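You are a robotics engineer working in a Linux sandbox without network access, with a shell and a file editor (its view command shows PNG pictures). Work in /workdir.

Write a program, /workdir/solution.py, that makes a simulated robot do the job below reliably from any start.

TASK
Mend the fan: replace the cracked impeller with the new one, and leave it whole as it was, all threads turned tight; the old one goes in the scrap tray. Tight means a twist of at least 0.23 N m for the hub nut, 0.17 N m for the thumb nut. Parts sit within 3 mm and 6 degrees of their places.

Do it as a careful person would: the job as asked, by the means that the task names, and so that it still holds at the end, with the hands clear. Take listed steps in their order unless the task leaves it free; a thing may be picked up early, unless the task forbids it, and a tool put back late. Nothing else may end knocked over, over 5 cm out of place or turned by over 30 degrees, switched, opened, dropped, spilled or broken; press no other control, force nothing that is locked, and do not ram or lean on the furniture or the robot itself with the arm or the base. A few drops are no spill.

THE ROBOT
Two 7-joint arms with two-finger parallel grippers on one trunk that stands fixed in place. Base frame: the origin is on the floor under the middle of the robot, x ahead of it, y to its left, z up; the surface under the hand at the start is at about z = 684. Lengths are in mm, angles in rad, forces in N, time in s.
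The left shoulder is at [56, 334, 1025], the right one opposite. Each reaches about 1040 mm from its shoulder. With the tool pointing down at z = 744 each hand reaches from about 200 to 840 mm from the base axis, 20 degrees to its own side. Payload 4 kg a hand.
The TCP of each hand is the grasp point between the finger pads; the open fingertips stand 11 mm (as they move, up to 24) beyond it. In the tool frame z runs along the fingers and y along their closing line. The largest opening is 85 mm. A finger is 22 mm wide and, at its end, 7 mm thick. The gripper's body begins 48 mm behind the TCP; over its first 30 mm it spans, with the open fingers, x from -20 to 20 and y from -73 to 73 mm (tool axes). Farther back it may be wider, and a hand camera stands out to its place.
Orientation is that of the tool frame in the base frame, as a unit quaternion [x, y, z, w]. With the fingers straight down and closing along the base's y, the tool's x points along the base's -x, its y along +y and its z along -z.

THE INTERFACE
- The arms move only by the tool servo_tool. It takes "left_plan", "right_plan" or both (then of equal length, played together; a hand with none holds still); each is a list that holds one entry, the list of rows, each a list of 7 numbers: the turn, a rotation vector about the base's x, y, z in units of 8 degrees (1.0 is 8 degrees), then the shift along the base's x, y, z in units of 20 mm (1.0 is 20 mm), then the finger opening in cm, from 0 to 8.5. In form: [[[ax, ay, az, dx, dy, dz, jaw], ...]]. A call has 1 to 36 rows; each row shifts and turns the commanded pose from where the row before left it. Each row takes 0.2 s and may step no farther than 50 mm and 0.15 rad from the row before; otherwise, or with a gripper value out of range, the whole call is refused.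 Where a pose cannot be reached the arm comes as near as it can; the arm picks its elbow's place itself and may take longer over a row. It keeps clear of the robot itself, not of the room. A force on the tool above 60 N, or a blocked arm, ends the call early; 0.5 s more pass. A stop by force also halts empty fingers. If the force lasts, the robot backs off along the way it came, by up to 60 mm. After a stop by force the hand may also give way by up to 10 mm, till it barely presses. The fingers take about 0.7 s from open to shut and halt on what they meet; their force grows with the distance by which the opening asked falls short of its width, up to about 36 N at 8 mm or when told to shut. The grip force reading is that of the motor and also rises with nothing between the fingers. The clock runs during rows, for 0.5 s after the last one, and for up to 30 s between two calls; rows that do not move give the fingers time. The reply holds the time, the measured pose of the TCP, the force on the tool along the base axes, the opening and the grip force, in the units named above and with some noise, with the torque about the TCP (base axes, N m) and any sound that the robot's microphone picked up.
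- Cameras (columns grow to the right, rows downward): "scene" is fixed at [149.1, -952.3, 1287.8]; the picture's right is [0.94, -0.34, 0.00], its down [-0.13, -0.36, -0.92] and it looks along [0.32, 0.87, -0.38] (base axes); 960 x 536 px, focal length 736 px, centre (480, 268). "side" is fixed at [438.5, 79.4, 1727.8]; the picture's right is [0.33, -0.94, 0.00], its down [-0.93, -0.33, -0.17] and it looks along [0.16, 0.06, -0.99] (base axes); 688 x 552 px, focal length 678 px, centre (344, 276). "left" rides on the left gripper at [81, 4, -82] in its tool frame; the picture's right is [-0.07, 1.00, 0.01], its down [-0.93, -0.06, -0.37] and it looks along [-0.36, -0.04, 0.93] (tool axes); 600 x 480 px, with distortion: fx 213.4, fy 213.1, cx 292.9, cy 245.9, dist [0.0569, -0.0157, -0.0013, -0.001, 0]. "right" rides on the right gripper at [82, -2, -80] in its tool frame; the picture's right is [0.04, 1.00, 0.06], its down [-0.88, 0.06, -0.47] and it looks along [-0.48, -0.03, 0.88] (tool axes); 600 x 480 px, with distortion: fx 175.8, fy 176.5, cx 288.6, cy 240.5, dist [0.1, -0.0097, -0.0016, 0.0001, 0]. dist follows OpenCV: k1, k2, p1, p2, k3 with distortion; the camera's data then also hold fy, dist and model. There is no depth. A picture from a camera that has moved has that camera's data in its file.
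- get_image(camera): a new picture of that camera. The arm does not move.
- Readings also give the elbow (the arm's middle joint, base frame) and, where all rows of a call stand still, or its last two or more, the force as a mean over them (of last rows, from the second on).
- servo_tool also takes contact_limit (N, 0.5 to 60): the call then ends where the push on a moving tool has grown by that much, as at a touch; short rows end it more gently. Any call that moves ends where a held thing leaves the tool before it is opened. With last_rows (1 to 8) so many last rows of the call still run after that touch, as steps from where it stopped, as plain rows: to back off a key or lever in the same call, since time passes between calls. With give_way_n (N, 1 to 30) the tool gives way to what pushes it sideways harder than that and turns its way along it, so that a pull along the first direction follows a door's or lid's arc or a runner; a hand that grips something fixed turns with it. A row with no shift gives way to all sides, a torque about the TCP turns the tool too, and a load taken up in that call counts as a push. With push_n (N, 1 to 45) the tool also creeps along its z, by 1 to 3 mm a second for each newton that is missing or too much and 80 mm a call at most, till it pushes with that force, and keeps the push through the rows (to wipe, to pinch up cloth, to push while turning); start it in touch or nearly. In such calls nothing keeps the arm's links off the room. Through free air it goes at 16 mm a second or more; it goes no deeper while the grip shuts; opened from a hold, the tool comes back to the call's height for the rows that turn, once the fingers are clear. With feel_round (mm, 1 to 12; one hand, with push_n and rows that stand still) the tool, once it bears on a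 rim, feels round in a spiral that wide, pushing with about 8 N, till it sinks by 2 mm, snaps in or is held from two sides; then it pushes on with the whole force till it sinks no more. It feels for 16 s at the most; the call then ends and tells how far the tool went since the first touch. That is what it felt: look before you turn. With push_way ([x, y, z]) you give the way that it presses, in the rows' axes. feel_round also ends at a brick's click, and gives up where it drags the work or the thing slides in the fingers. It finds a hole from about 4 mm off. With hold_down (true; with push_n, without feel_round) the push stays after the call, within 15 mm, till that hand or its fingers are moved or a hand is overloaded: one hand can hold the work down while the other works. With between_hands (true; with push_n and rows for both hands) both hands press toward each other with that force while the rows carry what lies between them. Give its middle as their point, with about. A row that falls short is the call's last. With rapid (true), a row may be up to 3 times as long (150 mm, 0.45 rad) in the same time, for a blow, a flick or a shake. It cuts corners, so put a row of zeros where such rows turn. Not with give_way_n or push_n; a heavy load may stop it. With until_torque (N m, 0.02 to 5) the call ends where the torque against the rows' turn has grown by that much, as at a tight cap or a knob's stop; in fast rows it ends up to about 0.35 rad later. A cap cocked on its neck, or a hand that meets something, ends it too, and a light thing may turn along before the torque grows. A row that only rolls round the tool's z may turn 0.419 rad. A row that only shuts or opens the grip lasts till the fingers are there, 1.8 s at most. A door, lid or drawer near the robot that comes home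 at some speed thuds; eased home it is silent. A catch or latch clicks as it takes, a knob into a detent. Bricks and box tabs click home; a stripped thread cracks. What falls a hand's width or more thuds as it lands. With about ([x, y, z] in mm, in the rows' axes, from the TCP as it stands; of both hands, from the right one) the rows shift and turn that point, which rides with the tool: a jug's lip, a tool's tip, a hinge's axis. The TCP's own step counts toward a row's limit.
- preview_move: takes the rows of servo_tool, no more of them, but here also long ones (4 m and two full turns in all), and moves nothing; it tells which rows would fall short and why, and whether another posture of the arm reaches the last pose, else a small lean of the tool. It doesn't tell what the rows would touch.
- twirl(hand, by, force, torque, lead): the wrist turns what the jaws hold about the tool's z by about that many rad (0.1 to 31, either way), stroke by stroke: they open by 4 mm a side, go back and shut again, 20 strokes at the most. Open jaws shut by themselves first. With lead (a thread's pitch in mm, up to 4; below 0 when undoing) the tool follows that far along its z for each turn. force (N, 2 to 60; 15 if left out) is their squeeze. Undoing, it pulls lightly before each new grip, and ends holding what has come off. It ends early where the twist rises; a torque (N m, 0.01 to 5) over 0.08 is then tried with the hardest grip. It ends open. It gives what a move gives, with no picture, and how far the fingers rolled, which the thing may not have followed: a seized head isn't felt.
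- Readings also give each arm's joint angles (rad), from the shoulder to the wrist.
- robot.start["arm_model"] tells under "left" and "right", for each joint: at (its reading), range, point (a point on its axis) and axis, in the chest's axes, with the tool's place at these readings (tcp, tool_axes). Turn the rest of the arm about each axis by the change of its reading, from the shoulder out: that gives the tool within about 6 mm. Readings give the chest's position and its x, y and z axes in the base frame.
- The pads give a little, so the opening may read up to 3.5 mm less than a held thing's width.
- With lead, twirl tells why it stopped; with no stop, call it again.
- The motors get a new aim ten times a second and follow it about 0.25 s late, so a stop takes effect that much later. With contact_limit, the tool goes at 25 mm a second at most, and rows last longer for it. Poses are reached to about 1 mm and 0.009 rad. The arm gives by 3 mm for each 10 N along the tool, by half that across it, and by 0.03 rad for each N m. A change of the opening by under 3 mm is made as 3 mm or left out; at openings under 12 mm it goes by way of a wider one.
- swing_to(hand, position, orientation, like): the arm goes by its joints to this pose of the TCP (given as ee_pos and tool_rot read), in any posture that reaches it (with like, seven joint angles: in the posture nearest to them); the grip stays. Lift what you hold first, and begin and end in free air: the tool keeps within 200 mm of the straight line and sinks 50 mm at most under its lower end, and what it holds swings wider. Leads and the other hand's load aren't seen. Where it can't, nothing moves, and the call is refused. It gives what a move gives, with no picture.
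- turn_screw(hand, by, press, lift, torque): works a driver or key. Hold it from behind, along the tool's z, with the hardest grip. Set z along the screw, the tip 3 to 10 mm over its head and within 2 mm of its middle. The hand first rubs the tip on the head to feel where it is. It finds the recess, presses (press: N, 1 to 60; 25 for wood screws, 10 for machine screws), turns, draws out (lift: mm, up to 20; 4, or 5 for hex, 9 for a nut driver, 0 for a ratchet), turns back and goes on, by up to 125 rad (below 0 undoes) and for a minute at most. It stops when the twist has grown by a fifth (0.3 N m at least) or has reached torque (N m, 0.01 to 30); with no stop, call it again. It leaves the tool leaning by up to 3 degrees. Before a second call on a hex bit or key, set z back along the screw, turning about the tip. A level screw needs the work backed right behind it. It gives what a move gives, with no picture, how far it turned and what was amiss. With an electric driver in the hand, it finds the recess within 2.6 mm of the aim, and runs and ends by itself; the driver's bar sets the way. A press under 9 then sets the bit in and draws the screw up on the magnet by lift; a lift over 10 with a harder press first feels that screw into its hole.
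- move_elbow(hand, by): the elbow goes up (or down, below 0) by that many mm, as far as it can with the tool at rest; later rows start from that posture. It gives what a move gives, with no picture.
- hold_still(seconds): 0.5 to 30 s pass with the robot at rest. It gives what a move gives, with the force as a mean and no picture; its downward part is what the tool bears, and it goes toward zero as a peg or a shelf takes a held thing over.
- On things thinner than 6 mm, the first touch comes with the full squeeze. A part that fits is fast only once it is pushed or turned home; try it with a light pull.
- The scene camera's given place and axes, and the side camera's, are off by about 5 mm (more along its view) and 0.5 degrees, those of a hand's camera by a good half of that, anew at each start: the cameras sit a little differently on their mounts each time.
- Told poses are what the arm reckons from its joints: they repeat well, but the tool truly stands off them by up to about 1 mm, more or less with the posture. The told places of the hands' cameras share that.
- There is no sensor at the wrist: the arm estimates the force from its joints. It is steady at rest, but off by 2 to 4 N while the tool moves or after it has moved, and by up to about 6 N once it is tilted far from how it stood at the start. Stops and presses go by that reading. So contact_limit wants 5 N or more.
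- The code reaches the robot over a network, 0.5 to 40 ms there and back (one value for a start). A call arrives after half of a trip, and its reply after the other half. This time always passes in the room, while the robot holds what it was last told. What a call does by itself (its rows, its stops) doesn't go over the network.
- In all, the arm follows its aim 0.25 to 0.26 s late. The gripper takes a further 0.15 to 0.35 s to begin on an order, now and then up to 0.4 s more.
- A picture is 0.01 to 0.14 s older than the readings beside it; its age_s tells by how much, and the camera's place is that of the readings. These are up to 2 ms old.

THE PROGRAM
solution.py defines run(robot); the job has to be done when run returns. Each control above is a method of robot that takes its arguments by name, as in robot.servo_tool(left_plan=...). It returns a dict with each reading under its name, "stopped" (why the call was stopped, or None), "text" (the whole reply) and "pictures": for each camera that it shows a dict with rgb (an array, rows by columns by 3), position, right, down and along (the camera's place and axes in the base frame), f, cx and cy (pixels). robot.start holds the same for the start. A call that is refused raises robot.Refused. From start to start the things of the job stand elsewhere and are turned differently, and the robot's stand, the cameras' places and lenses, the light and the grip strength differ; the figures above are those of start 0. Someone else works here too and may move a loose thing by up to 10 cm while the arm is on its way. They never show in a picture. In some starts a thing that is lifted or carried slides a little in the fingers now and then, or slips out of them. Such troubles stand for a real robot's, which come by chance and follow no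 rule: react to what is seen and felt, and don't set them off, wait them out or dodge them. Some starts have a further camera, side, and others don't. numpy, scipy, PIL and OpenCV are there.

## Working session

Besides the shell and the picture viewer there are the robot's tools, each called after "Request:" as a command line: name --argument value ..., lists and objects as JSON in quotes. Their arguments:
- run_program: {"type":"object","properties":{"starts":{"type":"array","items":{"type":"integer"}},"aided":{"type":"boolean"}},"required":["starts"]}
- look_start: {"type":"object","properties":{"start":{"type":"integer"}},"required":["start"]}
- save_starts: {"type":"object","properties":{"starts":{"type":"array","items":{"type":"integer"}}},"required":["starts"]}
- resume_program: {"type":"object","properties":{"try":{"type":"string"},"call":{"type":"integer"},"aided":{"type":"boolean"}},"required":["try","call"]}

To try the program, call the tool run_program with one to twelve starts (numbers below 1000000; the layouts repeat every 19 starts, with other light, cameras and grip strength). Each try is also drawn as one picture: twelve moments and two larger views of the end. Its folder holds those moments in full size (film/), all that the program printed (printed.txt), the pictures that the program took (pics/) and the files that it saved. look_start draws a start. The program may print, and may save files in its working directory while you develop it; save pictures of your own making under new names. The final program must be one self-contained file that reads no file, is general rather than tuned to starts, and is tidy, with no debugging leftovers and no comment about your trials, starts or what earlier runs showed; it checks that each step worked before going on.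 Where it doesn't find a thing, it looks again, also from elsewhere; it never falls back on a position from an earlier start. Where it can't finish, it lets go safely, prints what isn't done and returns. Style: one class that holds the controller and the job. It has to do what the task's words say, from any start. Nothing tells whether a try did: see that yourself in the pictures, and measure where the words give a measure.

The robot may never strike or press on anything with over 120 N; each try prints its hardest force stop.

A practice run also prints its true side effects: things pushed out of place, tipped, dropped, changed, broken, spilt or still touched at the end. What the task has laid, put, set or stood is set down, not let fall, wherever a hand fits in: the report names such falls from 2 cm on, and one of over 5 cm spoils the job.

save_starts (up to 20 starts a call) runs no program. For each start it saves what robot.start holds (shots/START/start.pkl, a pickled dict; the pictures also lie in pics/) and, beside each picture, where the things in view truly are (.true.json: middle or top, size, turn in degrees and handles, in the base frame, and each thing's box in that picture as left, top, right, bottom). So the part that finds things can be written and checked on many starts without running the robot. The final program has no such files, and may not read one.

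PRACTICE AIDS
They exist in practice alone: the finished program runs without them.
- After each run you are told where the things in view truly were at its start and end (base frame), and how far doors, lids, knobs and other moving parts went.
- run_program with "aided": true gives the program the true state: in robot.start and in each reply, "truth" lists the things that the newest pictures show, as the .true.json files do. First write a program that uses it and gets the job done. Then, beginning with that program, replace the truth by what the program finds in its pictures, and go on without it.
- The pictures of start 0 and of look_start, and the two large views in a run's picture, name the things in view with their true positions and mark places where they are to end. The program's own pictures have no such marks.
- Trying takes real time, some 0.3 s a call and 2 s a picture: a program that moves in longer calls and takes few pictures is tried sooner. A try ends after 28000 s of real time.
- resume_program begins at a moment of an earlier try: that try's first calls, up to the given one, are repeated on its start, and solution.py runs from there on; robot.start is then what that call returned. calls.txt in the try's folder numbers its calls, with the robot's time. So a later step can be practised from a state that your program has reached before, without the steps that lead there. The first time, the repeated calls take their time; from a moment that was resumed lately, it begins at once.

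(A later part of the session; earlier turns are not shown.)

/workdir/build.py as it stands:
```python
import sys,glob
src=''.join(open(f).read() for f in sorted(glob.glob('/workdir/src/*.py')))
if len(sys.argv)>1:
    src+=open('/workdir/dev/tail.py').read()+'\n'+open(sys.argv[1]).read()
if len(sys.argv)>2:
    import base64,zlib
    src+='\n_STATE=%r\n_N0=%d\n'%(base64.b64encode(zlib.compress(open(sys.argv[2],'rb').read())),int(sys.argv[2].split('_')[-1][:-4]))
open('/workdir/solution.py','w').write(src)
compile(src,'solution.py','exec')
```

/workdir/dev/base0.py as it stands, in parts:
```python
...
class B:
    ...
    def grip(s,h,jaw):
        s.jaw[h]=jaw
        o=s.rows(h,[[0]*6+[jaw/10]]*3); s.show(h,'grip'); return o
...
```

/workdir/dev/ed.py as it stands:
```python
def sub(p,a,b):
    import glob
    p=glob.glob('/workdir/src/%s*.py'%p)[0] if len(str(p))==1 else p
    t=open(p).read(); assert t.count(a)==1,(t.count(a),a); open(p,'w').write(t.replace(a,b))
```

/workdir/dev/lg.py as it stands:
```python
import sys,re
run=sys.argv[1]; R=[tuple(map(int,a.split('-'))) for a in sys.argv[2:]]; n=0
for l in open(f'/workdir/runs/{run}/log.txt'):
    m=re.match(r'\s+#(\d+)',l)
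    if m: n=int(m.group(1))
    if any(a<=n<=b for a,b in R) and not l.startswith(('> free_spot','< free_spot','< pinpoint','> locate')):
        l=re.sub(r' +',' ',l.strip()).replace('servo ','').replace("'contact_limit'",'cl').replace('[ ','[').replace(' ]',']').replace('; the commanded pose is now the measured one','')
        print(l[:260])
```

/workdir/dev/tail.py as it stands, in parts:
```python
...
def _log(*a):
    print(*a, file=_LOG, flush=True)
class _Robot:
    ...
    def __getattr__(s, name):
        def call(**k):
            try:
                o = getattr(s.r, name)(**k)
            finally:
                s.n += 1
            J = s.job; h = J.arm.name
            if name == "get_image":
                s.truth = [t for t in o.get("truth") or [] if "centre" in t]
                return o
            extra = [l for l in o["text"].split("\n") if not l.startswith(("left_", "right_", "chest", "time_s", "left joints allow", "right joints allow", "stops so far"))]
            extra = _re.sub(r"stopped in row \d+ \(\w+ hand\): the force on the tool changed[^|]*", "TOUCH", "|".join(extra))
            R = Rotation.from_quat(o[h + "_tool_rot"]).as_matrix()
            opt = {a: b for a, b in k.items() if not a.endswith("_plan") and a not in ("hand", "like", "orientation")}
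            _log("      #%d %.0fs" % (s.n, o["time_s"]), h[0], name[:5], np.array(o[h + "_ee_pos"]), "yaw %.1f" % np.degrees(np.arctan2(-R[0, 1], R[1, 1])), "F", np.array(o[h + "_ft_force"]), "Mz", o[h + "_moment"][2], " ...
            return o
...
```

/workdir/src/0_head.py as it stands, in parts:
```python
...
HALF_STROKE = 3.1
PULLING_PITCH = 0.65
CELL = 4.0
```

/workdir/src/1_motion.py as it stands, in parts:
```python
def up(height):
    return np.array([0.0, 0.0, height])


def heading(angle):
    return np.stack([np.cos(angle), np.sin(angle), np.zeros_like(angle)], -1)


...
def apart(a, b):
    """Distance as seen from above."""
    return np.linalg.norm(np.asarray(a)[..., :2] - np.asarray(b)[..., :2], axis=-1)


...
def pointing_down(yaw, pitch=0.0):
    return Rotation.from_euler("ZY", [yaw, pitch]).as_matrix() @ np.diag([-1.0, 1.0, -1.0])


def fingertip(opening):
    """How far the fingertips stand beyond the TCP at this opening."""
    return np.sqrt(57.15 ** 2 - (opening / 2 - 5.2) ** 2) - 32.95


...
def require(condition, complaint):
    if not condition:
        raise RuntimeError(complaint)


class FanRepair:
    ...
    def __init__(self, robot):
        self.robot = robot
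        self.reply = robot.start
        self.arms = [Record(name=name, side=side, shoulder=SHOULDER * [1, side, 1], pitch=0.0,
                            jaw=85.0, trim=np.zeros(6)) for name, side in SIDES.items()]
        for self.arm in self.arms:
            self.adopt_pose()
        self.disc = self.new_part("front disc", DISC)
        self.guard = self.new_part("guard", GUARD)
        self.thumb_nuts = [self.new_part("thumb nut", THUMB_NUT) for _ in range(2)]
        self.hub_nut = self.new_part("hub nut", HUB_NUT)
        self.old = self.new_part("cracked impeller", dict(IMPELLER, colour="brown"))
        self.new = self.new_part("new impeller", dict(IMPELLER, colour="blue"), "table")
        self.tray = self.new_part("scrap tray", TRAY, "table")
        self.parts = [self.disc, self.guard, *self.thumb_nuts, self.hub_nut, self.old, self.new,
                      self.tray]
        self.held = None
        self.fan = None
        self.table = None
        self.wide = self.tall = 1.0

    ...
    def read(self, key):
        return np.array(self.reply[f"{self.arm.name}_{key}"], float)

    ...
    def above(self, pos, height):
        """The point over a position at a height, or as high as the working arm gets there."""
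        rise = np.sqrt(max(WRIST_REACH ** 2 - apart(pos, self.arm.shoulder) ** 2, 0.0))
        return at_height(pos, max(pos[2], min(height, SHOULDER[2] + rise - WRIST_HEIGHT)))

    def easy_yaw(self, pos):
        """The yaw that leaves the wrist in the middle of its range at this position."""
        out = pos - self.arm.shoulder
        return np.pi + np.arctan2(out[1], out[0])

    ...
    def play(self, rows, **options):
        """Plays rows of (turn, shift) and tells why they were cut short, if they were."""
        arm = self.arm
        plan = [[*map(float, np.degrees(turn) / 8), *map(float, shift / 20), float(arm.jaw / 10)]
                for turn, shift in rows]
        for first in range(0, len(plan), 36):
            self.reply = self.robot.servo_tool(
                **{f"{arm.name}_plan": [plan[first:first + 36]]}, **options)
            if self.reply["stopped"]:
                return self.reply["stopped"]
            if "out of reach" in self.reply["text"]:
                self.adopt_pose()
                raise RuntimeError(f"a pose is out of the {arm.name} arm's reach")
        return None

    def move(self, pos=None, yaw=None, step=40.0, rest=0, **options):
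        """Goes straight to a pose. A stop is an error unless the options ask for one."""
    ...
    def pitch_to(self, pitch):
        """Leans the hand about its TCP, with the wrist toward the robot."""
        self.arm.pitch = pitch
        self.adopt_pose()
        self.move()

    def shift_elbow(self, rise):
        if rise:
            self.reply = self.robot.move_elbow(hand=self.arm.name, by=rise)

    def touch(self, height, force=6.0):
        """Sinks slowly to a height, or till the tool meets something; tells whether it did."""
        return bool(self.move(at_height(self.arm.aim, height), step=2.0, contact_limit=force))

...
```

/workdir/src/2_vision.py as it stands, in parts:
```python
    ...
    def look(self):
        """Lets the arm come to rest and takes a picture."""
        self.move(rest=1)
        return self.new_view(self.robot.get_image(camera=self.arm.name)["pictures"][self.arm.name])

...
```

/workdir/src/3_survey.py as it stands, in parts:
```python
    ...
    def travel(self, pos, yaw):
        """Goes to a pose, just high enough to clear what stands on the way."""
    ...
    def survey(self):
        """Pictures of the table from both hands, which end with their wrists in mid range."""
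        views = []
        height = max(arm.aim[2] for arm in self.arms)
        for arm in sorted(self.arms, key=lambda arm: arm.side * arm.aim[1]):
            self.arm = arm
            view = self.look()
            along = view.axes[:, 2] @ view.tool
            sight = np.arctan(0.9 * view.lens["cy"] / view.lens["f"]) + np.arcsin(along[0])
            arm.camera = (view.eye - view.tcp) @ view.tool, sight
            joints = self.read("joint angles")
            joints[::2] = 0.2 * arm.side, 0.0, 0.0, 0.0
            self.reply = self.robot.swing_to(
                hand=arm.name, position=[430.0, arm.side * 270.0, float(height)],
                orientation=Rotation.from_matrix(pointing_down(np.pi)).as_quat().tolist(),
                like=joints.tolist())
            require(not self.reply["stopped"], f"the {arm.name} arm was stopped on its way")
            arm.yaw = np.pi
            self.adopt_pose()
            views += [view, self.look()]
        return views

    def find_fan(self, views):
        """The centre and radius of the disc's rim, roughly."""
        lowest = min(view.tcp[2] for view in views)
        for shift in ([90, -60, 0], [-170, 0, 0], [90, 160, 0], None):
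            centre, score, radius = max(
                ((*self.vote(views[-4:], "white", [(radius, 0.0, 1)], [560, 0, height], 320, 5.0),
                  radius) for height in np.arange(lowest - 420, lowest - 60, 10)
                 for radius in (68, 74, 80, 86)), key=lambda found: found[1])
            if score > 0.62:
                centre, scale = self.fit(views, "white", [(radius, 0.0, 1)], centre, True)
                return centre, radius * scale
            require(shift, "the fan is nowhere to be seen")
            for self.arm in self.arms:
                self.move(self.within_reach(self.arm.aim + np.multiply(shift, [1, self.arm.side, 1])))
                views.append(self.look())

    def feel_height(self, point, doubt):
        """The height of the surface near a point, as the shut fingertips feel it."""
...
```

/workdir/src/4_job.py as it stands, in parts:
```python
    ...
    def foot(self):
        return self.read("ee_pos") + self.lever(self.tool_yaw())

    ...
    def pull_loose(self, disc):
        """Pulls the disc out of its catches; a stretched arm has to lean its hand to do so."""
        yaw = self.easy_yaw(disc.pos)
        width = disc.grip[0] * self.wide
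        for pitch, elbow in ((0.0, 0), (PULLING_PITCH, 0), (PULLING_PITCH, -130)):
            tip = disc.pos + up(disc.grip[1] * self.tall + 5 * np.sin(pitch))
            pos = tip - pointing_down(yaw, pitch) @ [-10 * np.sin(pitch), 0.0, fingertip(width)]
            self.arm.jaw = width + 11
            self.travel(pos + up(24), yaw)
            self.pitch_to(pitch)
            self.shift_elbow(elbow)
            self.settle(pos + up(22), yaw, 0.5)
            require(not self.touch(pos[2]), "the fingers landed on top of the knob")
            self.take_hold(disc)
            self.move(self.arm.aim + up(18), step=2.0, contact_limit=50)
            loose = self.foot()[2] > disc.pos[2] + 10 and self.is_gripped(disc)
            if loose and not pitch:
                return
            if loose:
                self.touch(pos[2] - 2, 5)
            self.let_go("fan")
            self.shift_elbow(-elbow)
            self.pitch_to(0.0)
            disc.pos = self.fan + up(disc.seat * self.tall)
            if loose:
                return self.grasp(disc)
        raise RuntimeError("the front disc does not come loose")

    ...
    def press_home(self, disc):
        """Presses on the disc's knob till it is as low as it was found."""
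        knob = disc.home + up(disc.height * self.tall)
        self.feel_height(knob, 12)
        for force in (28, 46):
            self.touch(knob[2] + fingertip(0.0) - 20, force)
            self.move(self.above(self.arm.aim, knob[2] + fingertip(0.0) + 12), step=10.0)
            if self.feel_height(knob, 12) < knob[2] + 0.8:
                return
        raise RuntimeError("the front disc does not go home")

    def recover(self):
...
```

View /workdir/v/a.png

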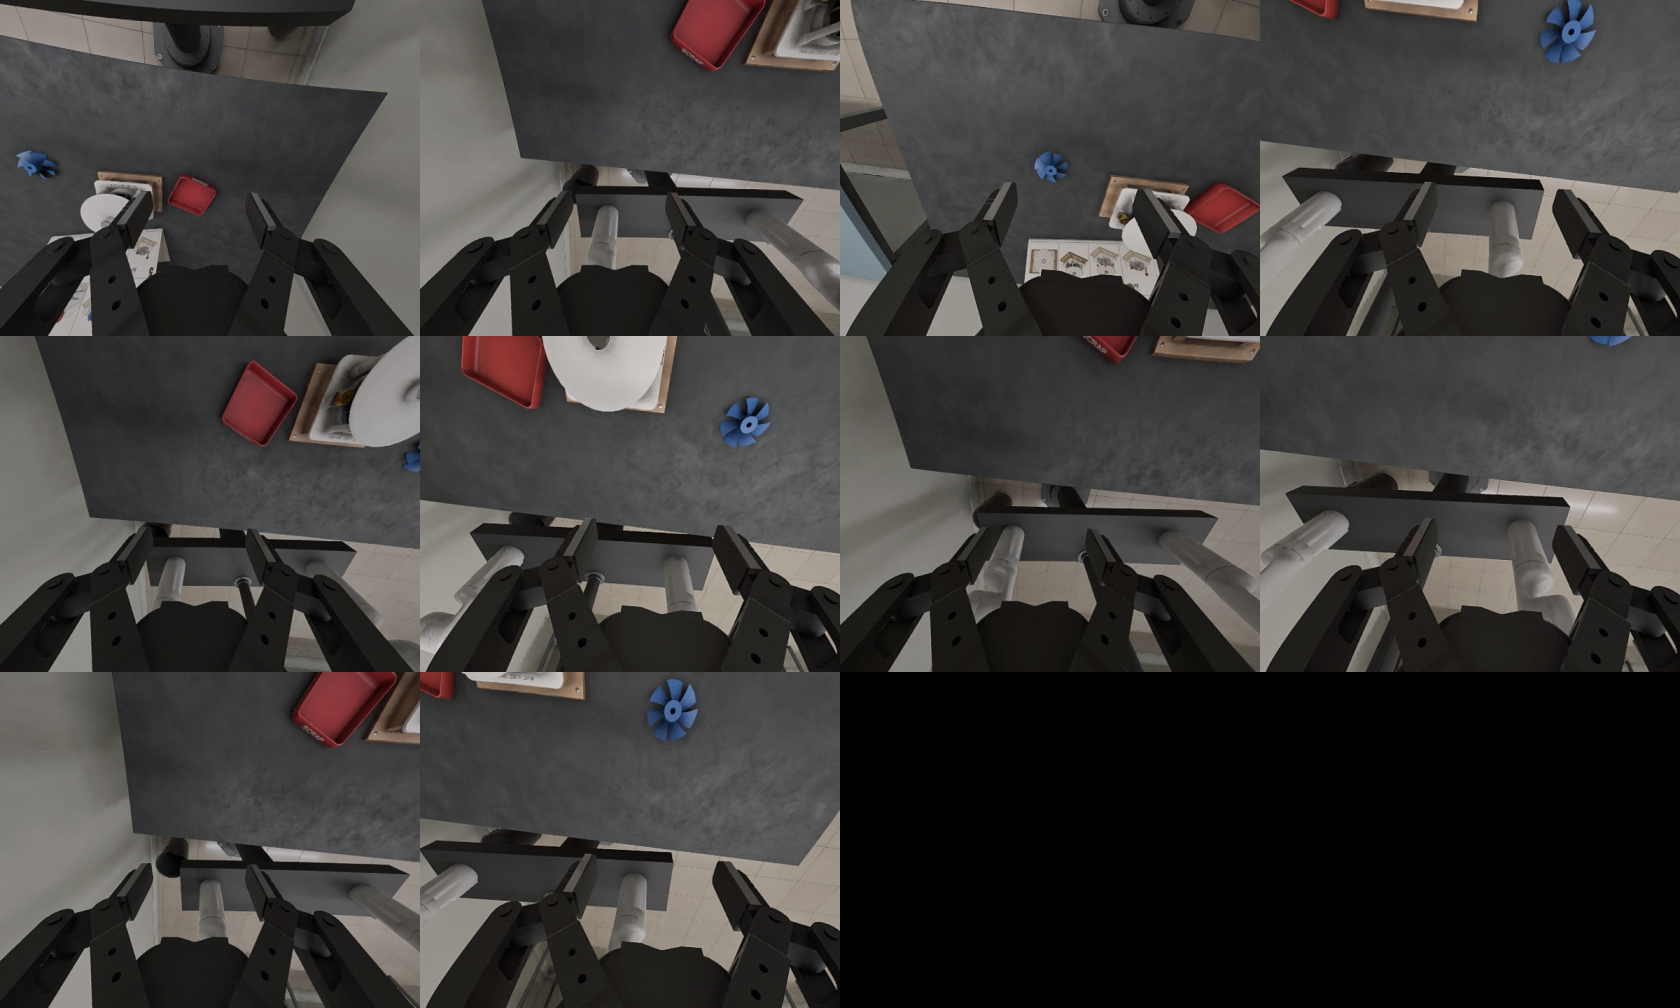

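```bash
cd /workdir && cat > /tmp/e.py <<'E'
exec(open('/workdir/dev/ed.py').read())
sub(3,'''            views += [view, self.look()]
        return views
''','''            views += [view, self.look(), self.look_ahead()]
        return views

    def look_ahead(self):
        self.pitch_to(0.5)
        view = self.look()
        self.pitch_to(0.0)
        return view
''')
sub(3,"views[-4:]","views[-6:]")
sub(3,'''                views.append(self.look())
''','''                views += [self.look(), self.look_ahead()]
''')
sub(4,'''        yaw = self.easy_yaw(disc.pos)
        width = disc.grip[0] * self.wide
        for pitch, elbow in ((0.0, 0), (PULLING_PITCH, 0), (PULLING_PITCH, -130)):
''','''        width = disc.grip[0] * self.wide
        for pitch, elbow, twist in PULLING_POSTURES:
            yaw = self.easy_yaw(disc.pos) + self.arm.side * twist
''')
sub(4,"self.move(self.arm.aim + up(18), step=2.0, contact_limit=50)","self.move(self.arm.aim + up(28 if pitch else 18), step=2.0, contact_limit=50)")
sub(0,"PULLING_PITCH = 0.65\n","PULLING_POSTURES = ((0.0, 0, 0.0), (0.65, 0, 0.0), (0.8, -150, -0.3))\n")
E
python3 /tmp/e.py; python3 /tmp/tq.py; python3 dev/lg.py 014_start32 90-140 | cut -c1-200 | grep -v "w 26.9" ; grep -n elbow runs/014_start32/calls.txt | head
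```

```text
665 945
   0 0 (15, {2: 15, 3: 99, 4: 86, 5: 99, 6: 99}, 232) [15, 15, 15, 15]
   0.65 0 (25, {2: 25, 3: 99, 4: 60, 5: 99, 6: 34}, 363) [23, 25, 25, 23]
   0.65 0.6 (32, {2: 32, 3: 99, 4: 72, 5: 82, 6: 66}, 320) [24, 28, 34, 33]
   0.65 0.9 (35, {2: 35, 3: 88, 4: 93, 5: 56, 6: 77}, 270) [25, 30, 38, 35]
   0.65 1.2 (35, {2: 35, 3: 70, 4: 99, 5: 46, 6: 78}, 206) [25, 30, 39, 34]
   0.65 1.5 (33, {2: 33, 3: 64, 4: 99, 5: 42, 6: 73}, 135) [24, 29, 37, 34]
   0.8 0 (26, {2: 26, 3: 99, 4: 60, 5: 99, 6: 27}, 366) [25, 26, 26, 25]
   0.8 0.6 (35, {2: 35, 3: 99, 4: 73, 5: 63, 6: 99}, 320) [25, 29, 36, 37]
   0.8 0.9 (38, {2: 38, 3: 82, 4: 94, 5: 43, 6: 99}, 266) [26, 31, 42, 28]
   0.8 1.2 (34, {2: 39, 3: 66, 4: 99, 5: 34, 6: 99}, 197) [26, 28, 42, 27]
   0.8 1.5 (31, {2: 37, 3: 60, 4: 99, 5: 31, 6: 85}, 120) [25, 27, 40, 27]
   0.95 0 (23, {2: 27, 3: 99, 4: 63, 5: 99, 6: 23}, 362) [25, 27, 27, 25]
   0.95 0.6 (36, {2: 36, 3: 99, 4: 76, 5: 51, 6: 78}, 313) [25, 30, 41, 41]
   0.95 0.9 (34, {2: 40, 3: 79, 4: 99, 5: 34, 6: 99}, 255) [26, 27, 49, 25]
   0.95 1.2 (27, {2: 41, 3: 63, 4: 99, 5: 27, 6: 99}, 182) [25, 23, 51, 23]
   0.95 1.5 (25, {2: 39, 3: 57, 4: 99, 5: 25, 6: 99}, 99) [25, 23, 42, 23]
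633 728
   0 0 (17, {2: 17, 3: 99, 4: 99, 5: 99, 6: 99}, 200) [17, 17, 17, 17]
   0.65 0 (24, {2: 24, 3: 99, 4: 99, 5: 99, 6: 34}, 258) [23, 24, 24, 23]
   0.65 0.6 (28, {2: 28, 3: 99, 4: 99, 5: 74, 6: 99}, 208) [23, 26, 30, 31]
   0.65 0.9 (32, {2: 32, 3: 85, 4: 99, 5: 51, 6: 99}, 150) [25, 28, 35, 36]
   0.65 1.2 (35, {2: 35, 3: 67, 4: 99, 5: 41, 6: 99}, 76) [26, 30, 40, 36]
   0.65 1.5 (37, {2: 37, 3: 61, 4: 99, 5: 38, 6: 99}, -7) [27, 32, 43, 35]
   0.8 0 (25, {2: 25, 3: 99, 4: 99, 5: 99, 6: 27}, 239) [24, 25, 25, 24]
   0.8 0.6 (29, {2: 29, 3: 99, 4: 99, 5: 59, 6: 47}, 188) [23, 26, 32, 28]
   0.8 0.9 (33, {2: 33, 3: 82, 4: 99, 5: 40, 6: 89}, 129) [25, 28, 38, 41]
   0.8 1.2 (32, {2: 37, 3: 66, 4: 99, 5: 32, 6: 99}, 53) [26, 30, 44, 32]
   0.8 1.5 (29, {2: 40, 3: 60, 4: 99, 5: 29, 6: 99}, -32) [27, 27, 45, 29]
   0.95 0 (23, {2: 25, 3: 99, 4: 99, 5: 99, 6: 23}, 206) [24, 23, 23, 24]
   0.95 0.6 (29, {2: 29, 3: 99, 4: 99, 5: 50, 6: 32}, 156) [23, 26, 33, 24]
   0.95 0.9 (33, {2: 34, 3: 81, 4: 99, 5: 33, 6: 51}, 97) [24, 28, 41, 45]
   0.95 1.2 (26, {2: 39, 3: 65, 4: 99, 5: 26, 6: 99}, 22) [26, 27, 39, 40]
   0.95 1.5 (24, {2: 43, 3: 59, 4: 99, 5: 24, 6: 99}, -62) [28, 24, 38, 25]
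634 808
   0 0 (17, {2: 17, 3: 99, 4: 98, 5: 99, 6: 99}, 237) [17, 17, 17, 17]
   0.65 0 (25, {2: 25, 3: 99, 4: 84, 5: 99, 6: 34}, 314) [24, 25, 25, 24]
   0.65 0.6 (31, {2: 31, 3: 99, 4: 99, 5: 75, 6: 99}, 264) [25, 28, 34, 34]
   0.65 0.9 (35, {2: 35, 3: 84, 4: 99, 5: 51, 6: 99}, 206) [26, 30, 39, 34]
   0.65 1.2 (37, {2: 37, 3: 67, 4: 99, 5: 41, 6: 99}, 132) [27, 32, 42, 35]
   0.65 1.5 (38, {2: 38, 3: 61, 4: 99, 5: 38, 6: 99}, 49) [27, 32, 43, 35]
   0.8 0 (26, {2: 26, 3: 99, 4: 90, 5: 99, 6: 27}, 304) [25, 26, 26, 25]
   0.8 0.6 (32, {2: 32, 3: 99, 4: 99, 5: 59, 6: 62}, 252) [25, 28, 36, 37]
   0.8 0.9 (36, {2: 36, 3: 82, 4: 99, 5: 40, 6: 99}, 191) [26, 31, 42, 29]
   0.8 1.2 (32, {2: 39, 3: 65, 4: 99, 5: 32, 6: 99}, 115) [27, 29, 47, 29]
   0.8 1.5 (29, {2: 41, 3: 59, 4: 99, 5: 29, 6: 99}, 28) [27, 27, 45, 29]
   0.95 0 (23, {2: 27, 3: 99, 4: 99, 5: 99, 6: 23}, 281) [26, 23, 23, 26]
   0.95 0.6 (32, {2: 32, 3: 99, 4: 99, 5: 49, 6: 36}, 228) [24, 28, 34, 23]
   0.95 0.9 (33, {2: 37, 3: 80, 4: 99, 5: 33, 6: 62}, 166) [26, 30, 45, 49]
   0.95 1.2 (26, {2: 40, 3: 64, 4: 99, 5: 26, 6: 99}, 88) [27, 26, 40, 30]
   0.95 1.5 (24, {2: 43, 3: 58, 4: 99, 5: 24, 6: 99}, -1) [27, 23, 37, 25]
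#90 118s r [592.8 -6.8 766.8] yaw -148.8 F [0.4 -0.9 -2.1] Mz 0.02 w 37.8 0.0 j7 -0.723
#91 120s r [592.9 -6.5 766.6] yaw -148.9 F [0.6 0.3 -0.1] Mz 0.08 w 37.8 0.1 j7 -0.344
#92 121s r [592.7 -6.8 773.5] yaw -148.9 F [1.2 -0.3 -0.4] Mz 0.03 w 37.8 0.0 j7 -0.342
#93 122s r [592.9 -6.7 773.1] yaw -148.9 F [0.8 -0.1 -0.3] Mz 0.06 w 37.8 0.1 j7 -0.342
#94 123s r [593.1 -6.7 771.1] yaw -148.9 F [1. -0.7 -0.2] Mz 0.08 w 37.8 0.0 j7 -0.342
#95 126s r [593.4 -6.5 771.8] yaw -148.4 F [0.9 -0.6 -1.7] Mz 0.23 w 37.8 0.0 j7 -0.862
#96 128s r move_ [593.5 -6.8 771.3] yaw -148.4 F [0.3 -0.1 -0.6] Mz 0.14 w 37.8 0.0 j7 -1.627 {'by': -130}
#97 129s r [593.3 -6.7 769.7] yaw -148.4 F [0.3 0. -1.2] Mz 0.12 w 37.8 0.0 j7 -1.621
#98 132s r [593.4 -6.8 746.9] yaw -148.4 F [0.1 -0.3 -0.1] Mz 0.05 w 37.8 0.1 j7 -1.593 {cl: 6.0}
#118 151s r [593.1 -6.7 750.8] yaw -148.4 F [-0.2 -1.2 -0.2] Mz 0.19 w 37.8 0.0 j7 -1.592
#119 152s r [592.8 -7. 771.] yaw -148.5 F [-0.2 -0.9 -0.7] Mz 0.07 w 37.8 0.0 j7 -1.611
#120 154s r move_ [593. -6.9 770.9] yaw -148.4 F [0. -0.7 -1.9] Mz 0.03 w 37.8 0.0 j7 -0.934 {'by': 130}
#121 157s r [593. -7.3 770.7] yaw -148.7 F [-0.4 -0.4 0.] Mz 0.06 w 37.8 0.0 j7 -0.393
#122 158s r [592.7 -6.9 772.6] yaw -148.7 F [-0.2 -0.5 0.1] Mz 0.09 w 37.8 0.0 j7 -0.393
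#123 159s r [600.8 -2.3 773.5] yaw -148.7 F [-0.6 -1.3 0.6] Mz 0.02 w 37.8 0.1 j7 -0.374
#124 160s r [600.7 -2. 763.8] yaw -148.7 F [-0.3 -0.5 0.] Mz 0.05 w 37.8 0.1 j7 -0.377
#125 160s r [600.7 -2. 763.9] yaw -148.7 F [-0.4 -0.5 -0.2] Mz 0.07 w 37.8 0.1 j7 -0.377
#126 163s r [600.9 -1.9 745.8] yaw -148.7 F [-0.3 -0.6 0.6] Mz -0.01 w 37.8 0.1 j7 -0.382 {cl: 6.0}
#127 164s r [600.9 -1.9 745.9] yaw -148.7 F [-0.4 -0.6 0.8] Mz 0.01 w 26.5 53.0 j7 -0.382
#128 166s r [601.2 -2.1 760.2] yaw -148.8 F [0. -0.6 -0.8] Mz 0.08 w 26.5 53.0 j7 -0.375
> set_down [[388. 16. 619.4]] #128
#129 167s r [600.5 -2.4 806.5] yaw -148.7 F [-0.9 -0.1 -1.6] Mz -0.1 w 26.5 52.6 j7 -0.363
#130 168s r [387.7 15.4 807.] yaw -133.7 F [-0.8 -1.2 -1.2] Mz 0.19 w 26.5 52.4 j7 -0.613
#131 170s r [387.3 16.1 715.5] yaw -133.7 F [-1.1 -1.6 -1.1] Mz 0.1 w 26.5 53.4 j7 -0.728
#132 172s r [388.1 16.9 700.7] yaw -133.7 F [-0.8 -1.1 0.9] Mz 0.14 w 26.5 52.9 j7 -0.738 {cl: 6.0} TOUCH
#133 174s r [387.7 16. 700.8] yaw -133.7 F [-0.5 -1.1 -0.3] Mz 0.1 w 38.6 0.1 j7 -0.74
#134 175s r [387.8 15.8 721.2] yaw -133.7 F [-0.3 0.1 -0.7] Mz -0.07 w 38.6 0.0 j7 -0.714
> measure_studs [] #134
#135 176s r [388.3 16.3 748.6] yaw -133.7 F [-0.2 -0.3 0.2] Mz 0.19 w 38.6 0.1 j7 -0.677
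#136 177s r [567.3 -28.9 800.] yaw -148.8 F [-0.4 -0.3 0.3] Mz 0.09 w 38.6 0.0 j7 -0.419
#137 179s r [567.4 -29.1 800.1] yaw -148.8 F [-0.3 -1.3 0.1] Mz 0.03 w 85.0 0.0 j7 -0.424
#138 PIC
> pinpoint [thumb nut,[599.6 -67.5 679.9]] #138
#139 180s r [535.2 -105.4 753.] yaw -154.2 F [-1.2 -0.9 1.5] Mz 0.15 w 85.0 0.1 j7 -0.536
#140 181s r [535.3 -104.8 753.1] yaw -154.2 F [-1. -0.7 1.1] Mz 0.14 w 85.0 0.1 j7 -0.536
96:96 127.9 s move_elbow
120:120 154.3 s move_elbow
```

```bash
cd /workdir && cat > /tmp/e.py <<'E'
exec(open('/workdir/dev/ed.py').read())
sub(4,'''            yaw = self.easy_yaw(disc.pos) + self.arm.side * twist
            tip = disc.pos + up(disc.grip[1] * self.tall + 5 * np.sin(pitch))
            pos = tip - pointing_down(yaw, pitch) @ [-10 * np.sin(pitch), 0.0, fingertip(width)]
            self.arm.jaw = width + 11
            self.travel(pos + up(24), yaw)
            self.pitch_to(pitch)
            self.shift_elbow(elbow)
''','''            yaw = self.easy_yaw(disc.pos)
            tip = disc.pos + up(disc.grip[1] * self.tall + 5 * np.sin(pitch))
            self.arm.jaw = width + 11
            self.travel(tip + up(fingertip(width) + 20), yaw)
            self.pitch_to(pitch)
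            self.shift_elbow(elbow)
            yaw += twist * np.sign((self.read("elbow") - tip) @ heading(yaw + np.pi / 2))
            pos = tip - pointing_down(yaw, pitch) @ [-10 * np.sin(pitch), 0.0, fingertip(width)]
''')
sub(0,"(0.8, -150, -0.3)","(0.8, -150, 0.3)")
sub(4,'''        for force in (28, 46):
            self.touch(knob[2] + fingertip(0.0) - 20, force)
            self.move(self.above(self.arm.aim, knob[2] + fingertip(0.0) + 12), step=10.0)
            if self.feel_height(knob, 12) < knob[2] + 0.8:
                return
        raise RuntimeError("the front disc does not go home")
''','''        for force in (28, 50):
            self.touch(knob[2] + fingertip(0.0) - 26, force)
            self.move(self.above(self.arm.aim, knob[2] + fingertip(0.0) + 12), step=10.0)
            if "snap" in self.last_sound:
                break
        slop = 1.5 if "snap" in self.last_sound else 0.6
        require(self.feel_height(knob, 12) < knob[2] + slop, "the front disc does not go home")
''')
sub(4,'''"""Presses on the disc's knob till it is as low as it was found."""''','''"""Presses on the disc's knob till it snaps in and is as low as it was found."""''')
sub(1,'''            if self.reply["stopped"]:
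                return''','''            self.last_sound = self.reply["text"].partition("heard:")[2] or self.last_sound
            if self.reply["stopped"]:
                return''')
sub(1,'''        self.held = None
''','''        self.held = None
        self.last_sound = ""
''')
sub('/workdir/dev/tail.py','''            return o
        return call''','''            if "heard" in o["text"]: _log("  HEARD", {a: b for a, b in o.items() if not a.startswith(("left", "right", "chest", "text", "truth", "pictures"))}, o["text"].partition("heard:")[2][:80].split("\\n")[0])
            now = {}
            for t in o.get("truth") or []:
                if "centre" in t: now.setdefault(t["name"], []).append(t)
            if J.held is not None:
                ts = [t for n in now for t in now[n] if J.held.name in n]
                if ts and J.arm.pitch == 0:
                    old = J.reply; J.reply = o; f = J.foot(); J.reply = old
                    t = min(ts, key=lambda t: apart(t["centre"], f))
                    _log("          HELD", J.held.name, [*t["centre"][:2], t["foot_top_z"][0]] - f, "tilt", t["tilt"])
            return o
        return call''')
E
python3 /tmp/e.py; python3 build.py dev/x_all.py; cat dev/x_all.py
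```

```text
def run(robot):
    _dev(robot, lambda J: J.run())
```

Request:
run_program --starts '[47,42,26,29,32,38,39,41,49,50,53,54]' --aided true

```text
start 47: the program ran to its end; ended at 1166 s after 528 calls; force stops 0; side effects: none; picture: runs/016_start47/film.png
truly, at the start (base frame, mm): new impeller middle [565.0, -402.0, 799.0], turned 141.0 degrees; finger guard middle [671.0, -136.0, 881.0], turned -95.0 degrees; thumb nut middle [665.0, -207.0, 871.0], turned -95.0 degrees; front disc middle [671.0, -136.0, 888.0], turned -95.0 degrees; cracked impeller middle [672.0, -136.0, 848.0], turned -95.0 degrees; scrap tray top [671.0, 78.0, 789.0], turned -117.0 degrees; scrap tray middle [671.0, 78.0, 801.0], turned -117.0 degrees
truly, at the end (base frame, mm): new impeller middle [671.0, -137.0, 848.0], turned 163.0 degrees; finger guard middle [670.0, -137.0, 881.0], turned -95.0 degrees; thumb nut middle [678.0, -65.0, 871.0], turned -29.0 degrees; thumb nut middle [665.0, -207.0, 871.0], turned -32.0 degrees; front disc middle [676.0, -143.0, 888.0], turned -102.0 degrees; cracked impeller middle [673.0, 80.0, 803.0], turned -62.0 degrees; scrap tray top [671.0, 78.0, 789.0], turned -117.0 degrees
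The fan is mended.

start 42: the program ran to its end; ended at 339 s after 183 calls; force stops 0; side effects: fan nut was turned back after it was tightened; picture: runs/016_start42/film.png
truly, at the start (base frame, mm): new impeller middle [436.0, 120.0, 818.0], turned -145.0 degrees; finger guard middle [639.0, 3.0, 900.0], turned -84.0 degrees; hub nut middle [639.0, 3.0, 891.0], turned -84.0 degrees; thumb nut middle [631.0, 74.0, 891.0], turned -84.0 degrees; thumb nut middle [646.0, -68.0, 891.0], turned -84.0 degrees; front disc middle [639.0, 3.0, 908.0], turned -84.0 degrees; cracked impeller middle [640.0, 3.0, 867.0], turned -84.0 degrees; scrap tray top [684.0, -240.0, 808.0], turned -89.0 degrees; scrap tray middle [684.0, -240.0, 820.0], turned -89.0 degrees
truly, at the end (base frame, mm): new impeller middle [436.0, 120.0, 818.0], turned -145.0 degrees; finger guard middle [639.0, 3.0, 900.0], turned -84.0 degrees; hub nut middle [639.0, 3.0, 891.0], turned -84.0 degrees; thumb nut middle [631.0, 74.0, 891.0], turned -84.0 degrees; thumb nut middle [646.0, -68.0, 895.0], turned -110.0 degrees; front disc middle [436.0, -105.0, 850.0], turned -104.0 degrees; cracked impeller middle [640.0, 3.0, 867.0], turned -84.0 degrees; scrap tray top [684.0, -240.0, 808.0], turned -89.0 degrees; scrap tray middle [684.0, -240.0, 820.0], turned -89.0 degrees; leaflet middle [911.0, 35.0, 953.0], turned -89.0 degrees
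Trouble when trying to take the thumb nut off: a pose is out of the left arm's reach
Trouble when trying to take the thumb nut off: a pose is out of the left arm's reach
Trouble when trying to take the thumb nut off: a pose is out of the left arm's reach
Trouble when trying to take the thumb nut off: a pose is out of the left arm's reach
Not done: take the thumb nut off; take the thumb nut off; take the guard off; take the hub nut off; put the cracked impeller in the tray; fit the new impeller; fit the hub nut; fit the guard; fit the thumb nut; fit the thumb nut; fit the front disc; press the front disc home; draw the hands back

start 26: the program ran to its end; ended at 208 s after 133 calls; force stops 0; side effects: none; picture: runs/016_start26/film.png
truly, at the start (base frame, mm): new impeller middle [708.0, 284.0, 716.0], turned 82.0 degrees; finger guard middle [560.0, -67.0, 790.0], turned -92.0 degrees; hub nut middle [560.0, -67.0, 782.0], turned -92.0 degrees; thumb nut middle [562.0, -3.0, 782.0], turned -92.0 degrees; thumb nut middle [558.0, -130.0, 782.0], turned -92.0 degrees; front disc middle [560.0, -67.0, 797.0], turned -92.0 degrees; cracked impeller middle [561.0, -67.0, 761.0], turned -92.0 degrees; scrap tray top [586.0, -438.0, 708.0], turned -85.0 degrees
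truly, at the end (base frame, mm): new impeller middle [708.0, 284.0, 716.0], turned 82.0 degrees; finger guard middle [560.0, -67.0, 790.0], turned -92.0 degrees; hub nut middle [560.0, -67.0, 782.0], turned -92.0 degrees; thumb nut middle [562.0, -3.0, 782.0], turned -92.0 degrees; thumb nut middle [558.0, -130.0, 782.0], turned -92.0 degrees; front disc middle [352.0, -84.0, 745.0], turned -79.0 degrees; cracked impeller middle [561.0, -67.0, 761.0], turned -92.0 degrees; scrap tray top [586.0, -438.0, 708.0], turned -85.0 degrees; leaflet middle [856.0, -159.0, 844.0], turned -105.0 degrees; scrap tray middle [586.0, -438.0, 718.0], turned -85.0 degrees
Trouble when trying to take the thumb nut off: the fingers landed on top of the thumb nut
Trouble when trying to take the thumb nut off: the fingers landed on top of the thumb nut
Trouble when trying to take the thumb nut off: the fingers landed on top of the thumb nut
Trouble when trying to take the thumb nut off: the fingers landed on top of the thumb nut
Not done: take the thumb nut off; take the thumb nut off; take the guard off; take the hub nut off; put the cracked impeller in the tray; fit the new impeller; fit the hub nut; fit the guard; fit the thumb nut; fit the thumb nut; fit the front disc; press the front disc home; draw the hands back

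start 29: the program ran to its end; ended at 204 s after 128 calls; force stops 0; side effects: none; picture: runs/016_start29/film.png
truly, at the start (base frame, mm): new impeller middle [526.0, -432.0, 665.0], turned -93.0 degrees; finger guard middle [520.0, -95.0, 726.0], turned -92.0 degrees; thumb nut middle [523.0, -33.0, 719.0], turned -92.0 degrees; thumb nut middle [518.0, -158.0, 719.0], turned -92.0 degrees; front disc middle [520.0, -95.0, 732.0], turned -92.0 degrees; cracked impeller middle [521.0, -95.0, 702.0], turned -92.0 degrees; scrap tray top [399.0, 276.0, 657.0], turned -12.0 degrees; leaflet middle [795.0, -96.0, 769.0], turned -106.0 degrees; scrap tray middle [399.0, 276.0, 666.0], turned -12.0 degrees
truly, at the end (base frame, mm): new impeller middle [526.0, -432.0, 665.0], turned -93.0 degrees; finger guard middle [520.0, -95.0, 726.0], turned -92.0 degrees; hub nut middle [520.0, -95.0, 719.0], turned -92.0 degrees; thumb nut middle [523.0, -33.0, 719.0], turned -92.0 degrees; thumb nut middle [518.0, -158.0, 719.0], turned -92.0 degrees; front disc middle [317.0, -108.0, 689.0], turned -78.0 degrees; cracked impeller middle [521.0, -95.0, 702.0], turned -92.0 degrees; scrap tray top [399.0, 276.0, 657.0], turned -12.0 degrees; leaflet middle [795.0, -96.0, 769.0], turned -106.0 degrees; scrap tray middle [399.0, 276.0, 666.0], turned -12.0 degrees
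Trouble when trying to take the thumb nut off: the fingers landed on top of the thumb nut
Trouble when trying to take the thumb nut off: the fingers landed on top of the thumb nut
Trouble when trying to take the thumb nut off: the fingers landed on top of the thumb nut
Trouble when trying to take the thumb nut off: the fingers landed on top of the thumb nut
Not done: take the thumb nut off; take the thumb nut off; take the guard off; take the hub nut off; put the cracked impeller in the tray; fit the new impeller; fit the hub nut; fit the guard; fit the thumb nut; fit the thumb nut; fit the front disc; press the front disc home; draw the hands back

start 32: the program ran to its end; ended at 1147 s after 556 calls; force stops 0; side effects: none; picture: runs/016_start32/film.png
truly, at the start (base frame, mm): new impeller middle [523.0, -357.0, 631.0], turned -128.0 degrees; finger guard middle [601.0, -1.0, 694.0], turned -91.0 degrees; hub nut middle [601.0, -1.0, 686.0], turned -91.0 degrees; thumb nut middle [603.0, 64.0, 687.0], turned -91.0 degrees; thumb nut middle [600.0, -67.0, 687.0], turned -91.0 degrees; front disc middle [601.0, -1.0, 699.0], turned -91.0 degrees; cracked impeller middle [602.0, -1.0, 669.0], turned -91.0 degrees; scrap tray top [541.0, 364.0, 623.0], turned -52.0 degrees; scrap tray middle [541.0, 364.0, 632.0], turned -52.0 degrees
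truly, at the end (base frame, mm): new impeller middle [602.0, -1.0, 669.0], turned -91.0 degrees; finger guard middle [600.0, 0.0, 694.0], turned -91.0 degrees; hub nut middle [601.0, -1.0, 686.0], turned 13.0 degrees; thumb nut middle [603.0, 64.0, 687.0], turned -17.0 degrees; thumb nut middle [600.0, -67.0, 687.0], turned 20.0 degrees; front disc middle [601.0, -1.0, 699.0], turned -91.0 degrees; cracked impeller middle [540.0, 366.0, 634.0], turned -40.0 degrees; scrap tray top [541.0, 364.0, 623.0], turned -52.0 degrees; scrap tray middle [541.0, 364.0, 632.0], turned -52.0 degrees
Trouble when trying to take the thumb nut off: the fingers landed on top of the thumb nut
Trouble when trying to fit the new impeller: the fingers missed the new impeller
The fan is mended.

start 38: the program ran to its end; ended at 680 s after 355 calls; force stops 0; side effects: none; picture: runs/016_start38/film.png
truly, at the start (base frame, mm): new impeller middle [509.0, 305.0, 695.0], turned 135.0 degrees; finger guard middle [647.0, 120.0, 760.0], turned -87.0 degrees; hub nut middle [647.0, 120.0, 752.0], turned -87.0 degrees; thumb nut middle [643.0, 183.0, 753.0], turned -87.0 degrees; thumb nut middle [650.0, 56.0, 753.0], turned -87.0 degrees; front disc middle [647.0, 120.0, 766.0], turned -87.0 degrees; cracked impeller middle [648.0, 120.0, 734.0], turned -87.0 degrees; scrap tray top [656.0, -84.0, 687.0], turned -53.0 degrees; scrap tray middle [656.0, -84.0, 697.0], turned -53.0 degrees
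truly, at the end (base frame, mm): new impeller middle [645.0, 120.0, 734.0], turned 120.0 degrees; finger guard middle [648.0, 416.0, 701.0], turned -58.0 degrees; hub nut middle [509.0, 200.0, 691.0], turned -131.0 degrees; thumb nut middle [623.0, 300.0, 690.0], turned 83.0 degrees; thumb nut middle [489.0, 208.0, 690.0], turned 119.0 degrees; front disc middle [460.0, 28.0, 721.0], turned -104.0 degrees; cracked impeller middle [656.0, -85.0, 699.0], turned -116.0 degrees; scrap tray top [656.0, -84.0, 687.0], turned -53.0 degrees; scrap tray middle [656.0, -84.0, 697.0], turned -53.0 degrees; leaflet middle [926.0, 231.0, 805.0], turned -81.0 degrees
Trouble when trying to fit the hub nut: the left arm was stopped: stopped in row 10 (left hand): the held thing left the tool; the commanded pose is now the measured one
Trouble when trying to fit the hub nut: the fingers landed on top of the hub nut
Trouble when trying to fit the hub nut: the fingers landed on top of the hub nut
Trouble when trying to fit the hub nut: the fingers landed on top of the hub nut
Not done: fit the hub nut; fit the guard; fit the thumb nut; fit the thumb nut; fit the front disc; press the front disc home; draw the hands back

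start 39: the program ran to its end; ended at 1313 s after 621 calls; force stops 0; side effects: none; picture: runs/016_start39/film.png
truly, at the start (base frame, mm): new impeller middle [369.0, -304.0, 660.0], turned -65.0 degrees; finger guard middle [518.0, 3.0, 724.0], turned -90.0 degrees; hub nut middle [518.0, 3.0, 717.0], turned -90.0 degrees; thumb nut middle [518.0, 67.0, 717.0], turned -90.0 degrees; thumb nut middle [518.0, -60.0, 717.0], turned -90.0 degrees; front disc middle [518.0, 3.0, 730.0], turned -90.0 degrees; cracked impeller middle [519.0, 3.0, 699.0], turned -90.0 degrees; scrap tray top [510.0, 270.0, 653.0], turned -107.0 degrees; scrap tray middle [510.0, 270.0, 662.0], turned -107.0 degrees; leaflet middle [811.0, 106.0, 763.0], turned -91.0 degrees
truly, at the end (base frame, mm): new impeller middle [518.0, 4.0, 699.0], turned 13.0 degrees; finger guard middle [517.0, 4.0, 724.0], turned -90.0 degrees; hub nut middle [518.0, 3.0, 717.0], turned 86.0 degrees; thumb nut middle [518.0, 67.0, 717.0], turned -175.0 degrees; thumb nut middle [518.0, -60.0, 717.0], turned -172.0 degrees; front disc middle [518.0, 3.0, 730.0], turned -90.0 degrees; cracked impeller middle [511.0, 272.0, 664.0], turned -62.0 degrees; scrap tray top [510.0, 270.0, 653.0], turned -107.0 degrees; scrap tray middle [510.0, 270.0, 662.0], turned -107.0 degrees
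Trouble when trying to fit the new impeller: the new impeller did not go onto its seat
The fan is mended.

start 41: the program ran to its end; ended at 1027 s after 490 calls; force stops 0; side effects: none; picture: runs/016_start41/film.png
truly, at the start (base frame, mm): new impeller middle [478.0, 146.0, 865.0], turned 162.0 degrees; finger guard middle [556.0, -148.0, 944.0], turned -96.0 degrees; thumb nut middle [564.0, -78.0, 935.0], turned -96.0 degrees; thumb nut middle [549.0, -217.0, 935.0], turned -96.0 degrees; front disc middle [556.0, -148.0, 950.0], turned -96.0 degrees; cracked impeller middle [557.0, -148.0, 912.0], turned -96.0 degrees; scrap tray top [506.0, -431.0, 855.0], turned -85.0 degrees
truly, at the end (base frame, mm): new impeller middle [555.0, -148.0, 912.0], turned 110.0 degrees; finger guard middle [556.0, -148.0, 943.0], turned -96.0 degrees; thumb nut middle [564.0, -78.0, 935.0], turned 142.0 degrees; thumb nut middle [549.0, -217.0, 935.0], turned 159.0 degrees; front disc middle [556.0, -148.0, 950.0], turned -96.0 degrees; cracked impeller middle [505.0, -432.0, 869.0], turned -130.0 degrees; scrap tray top [506.0, -431.0, 855.0], turned -85.0 degrees; scrap tray middle [506.0, -431.0, 867.0], turned -85.0 degrees
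The fan is mended.

start 49: the program ran to its end; ended at 1127 s after 637 calls; force stops 0; side effects: fan nut on the floor; picture: runs/016_start49/film.png
truly, at the start (base frame, mm): new impeller middle [456.0, -267.0, 818.0], turned -45.0 degrees; finger guard middle [572.0, 52.0, 896.0], turned -93.0 degrees; hub nut middle [572.0, 52.0, 887.0], turned -93.0 degrees; thumb nut middle [576.0, 121.0, 887.0], turned -93.0 degrees; thumb nut middle [567.0, -17.0, 887.0], turned -93.0 degrees; front disc middle [572.0, 52.0, 903.0], turned -93.0 degrees; cracked impeller middle [573.0, 52.0, 865.0], turned -93.0 degrees; scrap tray top [664.0, 237.0, 808.0], turned -16.0 degrees; scrap tray middle [664.0, 237.0, 820.0], turned -16.0 degrees
truly, at the end (base frame, mm): new impeller middle [570.0, 52.0, 865.0], turned 61.0 degrees; finger guard middle [571.0, 53.0, 896.0], turned -94.0 degrees; hub nut middle [572.0, 52.0, 887.0], turned -171.0 degrees; thumb nut middle [567.0, -17.0, 887.0], turned -174.0 degrees; front disc middle [361.0, 119.0, 849.0], turned -122.0 degrees; cracked impeller middle [664.0, 236.0, 822.0], turned -71.0 degrees; scrap tray top [666.0, 237.0, 808.0], turned -16.0 degrees; scrap tray middle [666.0, 237.0, 820.0], turned -16.0 degrees; leaflet middle [918.0, 78.0, 940.0], turned -82.0 degrees
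Trouble when trying to take the thumb nut off: the left arm was stopped: stopped in row 15 (left hand): the held thing left the tool; the commanded pose is now the measured one
Trouble when trying to fit the thumb nut: the thumb nut is nowhere to be seen
Trouble when trying to fit the thumb nut: the thumb nut is nowhere to be seen
Trouble when trying to fit the thumb nut: the thumb nut is nowhere to be seen
Trouble when trying to fit the thumb nut: the thumb nut is nowhere to be seen
Not done: fit the thumb nut; fit the front disc; press the front disc home; draw the hands back

start 50: the program ran to its end; ended at 1069 s after 514 calls; force stops 0; side effects: none; picture: runs/016_start50/film.png
truly, at the start (base frame, mm): new impeller middle [426.0, -5.0, 757.0], turned -105.0 degrees; finger guard middle [563.0, -96.0, 827.0], turned -91.0 degrees; thumb nut middle [564.0, -34.0, 819.0], turned -91.0 degrees; thumb nut middle [562.0, -158.0, 819.0], turned -91.0 degrees; front disc middle [563.0, -96.0, 833.0], turned -91.0 degrees; cracked impeller middle [564.0, -96.0, 799.0], turned -91.0 degrees; scrap tray top [588.0, -281.0, 748.0], turned -126.0 degrees; scrap tray middle [588.0, -281.0, 759.0], turned -126.0 degrees
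truly, at the end (base frame, mm): new impeller middle [563.0, -97.0, 799.0], turned 165.0 degrees; finger guard middle [563.0, -96.0, 827.0], turned -91.0 degrees; thumb nut middle [564.0, -34.0, 819.0], turned 129.0 degrees; thumb nut middle [562.0, -158.0, 819.0], turned 152.0 degrees; front disc middle [563.0, -96.0, 833.0], turned -91.0 degrees; cracked impeller middle [589.0, -280.0, 761.0], turned -111.0 degrees; scrap tray top [588.0, -281.0, 748.0], turned -126.0 degrees; scrap tray middle [588.0, -281.0, 759.0], turned -126.0 degrees
Trouble when trying to fit the guard: the guard did not go onto its seat
The fan is mended.

start 53: the program ran to its end; ended at 1012 s after 496 calls; force stops 0; side effects: none; picture: runs/016_start53/film.png
truly, at the start (base frame, mm): new impeller middle [627.0, -147.0, 666.0], turned 52.0 degrees; finger guard middle [589.0, 109.0, 733.0], turned -86.0 degrees; thumb nut middle [585.0, 175.0, 725.0], turned -86.0 degrees; thumb nut middle [594.0, 43.0, 725.0], turned -86.0 degrees; front disc middle [589.0, 109.0, 739.0], turned -86.0 degrees; cracked impeller middle [590.0, 109.0, 706.0], turned -86.0 degrees; scrap tray top [603.0, 328.0, 658.0], turned -114.0 degrees; scrap tray middle [603.0, 328.0, 667.0], turned -114.0 degrees
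truly, at the end (base frame, mm): new impeller middle [588.0, 108.0, 706.0], turned 120.0 degrees; finger guard middle [588.0, 110.0, 733.0], turned -86.0 degrees; hub nut middle [589.0, 109.0, 725.0], turned -139.0 degrees; thumb nut middle [585.0, 175.0, 725.0], turned -137.0 degrees; thumb nut middle [594.0, 43.0, 725.0], turned -139.0 degrees; front disc middle [589.0, 109.0, 739.0], turned -86.0 degrees; cracked impeller middle [606.0, 330.0, 669.0], turned -63.0 degrees; scrap tray top [603.0, 328.0, 658.0], turned -114.0 degrees; scrap tray middle [603.0, 328.0, 667.0], turned -114.0 degrees
The fan is mended.

start 54: the program ran to its end; ended at 529 s after 251 calls; force stops 0; side effects: none; picture: runs/016_start54/film.png
truly, at the start (base frame, mm): new impeller middle [577.0, 214.0, 702.0], turned 94.0 degrees; finger guard middle [614.0, 36.0, 766.0], turned -91.0 degrees; hub nut middle [614.0, 36.0, 759.0], turned -91.0 degrees; thumb nut middle [615.0, 99.0, 759.0], turned -91.0 degrees; thumb nut middle [614.0, -27.0, 759.0], turned -91.0 degrees; front disc middle [614.0, 36.0, 772.0], turned -91.0 degrees; cracked impeller middle [615.0, 36.0, 740.0], turned -91.0 degrees; scrap tray top [455.0, -137.0, 694.0], turned -73.0 degrees; scrap tray middle [455.0, -137.0, 703.0], turned -73.0 degrees; leaflet middle [836.0, -82.0, 803.0], turned -90.0 degrees
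truly, at the end (base frame, mm): new impeller middle [577.0, 214.0, 702.0], turned 94.0 degrees; finger guard middle [468.0, 319.0, 708.0], turned -64.0 degrees; hub nut middle [663.0, 212.0, 697.0], turned 80.0 degrees; thumb nut middle [454.0, 199.0, 697.0], turned 68.0 degrees; thumb nut middle [502.0, 176.0, 697.0], turned 96.0 degrees; front disc middle [408.0, 52.0, 727.0], turned -113.0 degrees; cracked impeller middle [615.0, 36.0, 741.0], turned -91.0 degrees; scrap tray top [455.0, -137.0, 694.0], turned -73.0 degrees; leaflet middle [836.0, -82.0, 803.0], turned -90.0 degrees; scrap tray middle [455.0, -137.0, 703.0], turned -73.0 degrees
Trouble when trying to put the cracked impeller in the tray: the cracked impeller did not come up
Trouble when trying to put the cracked impeller in the tray: the cracked impeller did not come up
Trouble when trying to put the cracked impeller in the tray: the cracked impeller did not come up
Trouble when trying to put the cracked impeller in the tray: the cracked impeller did not come up
Not done: put the cracked impeller in the tray; fit the new impeller; fit the hub nut; fit the guard; fit the thumb nut; fit the thumb nut; fit the front disc; press the front disc home; draw the hands back
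```

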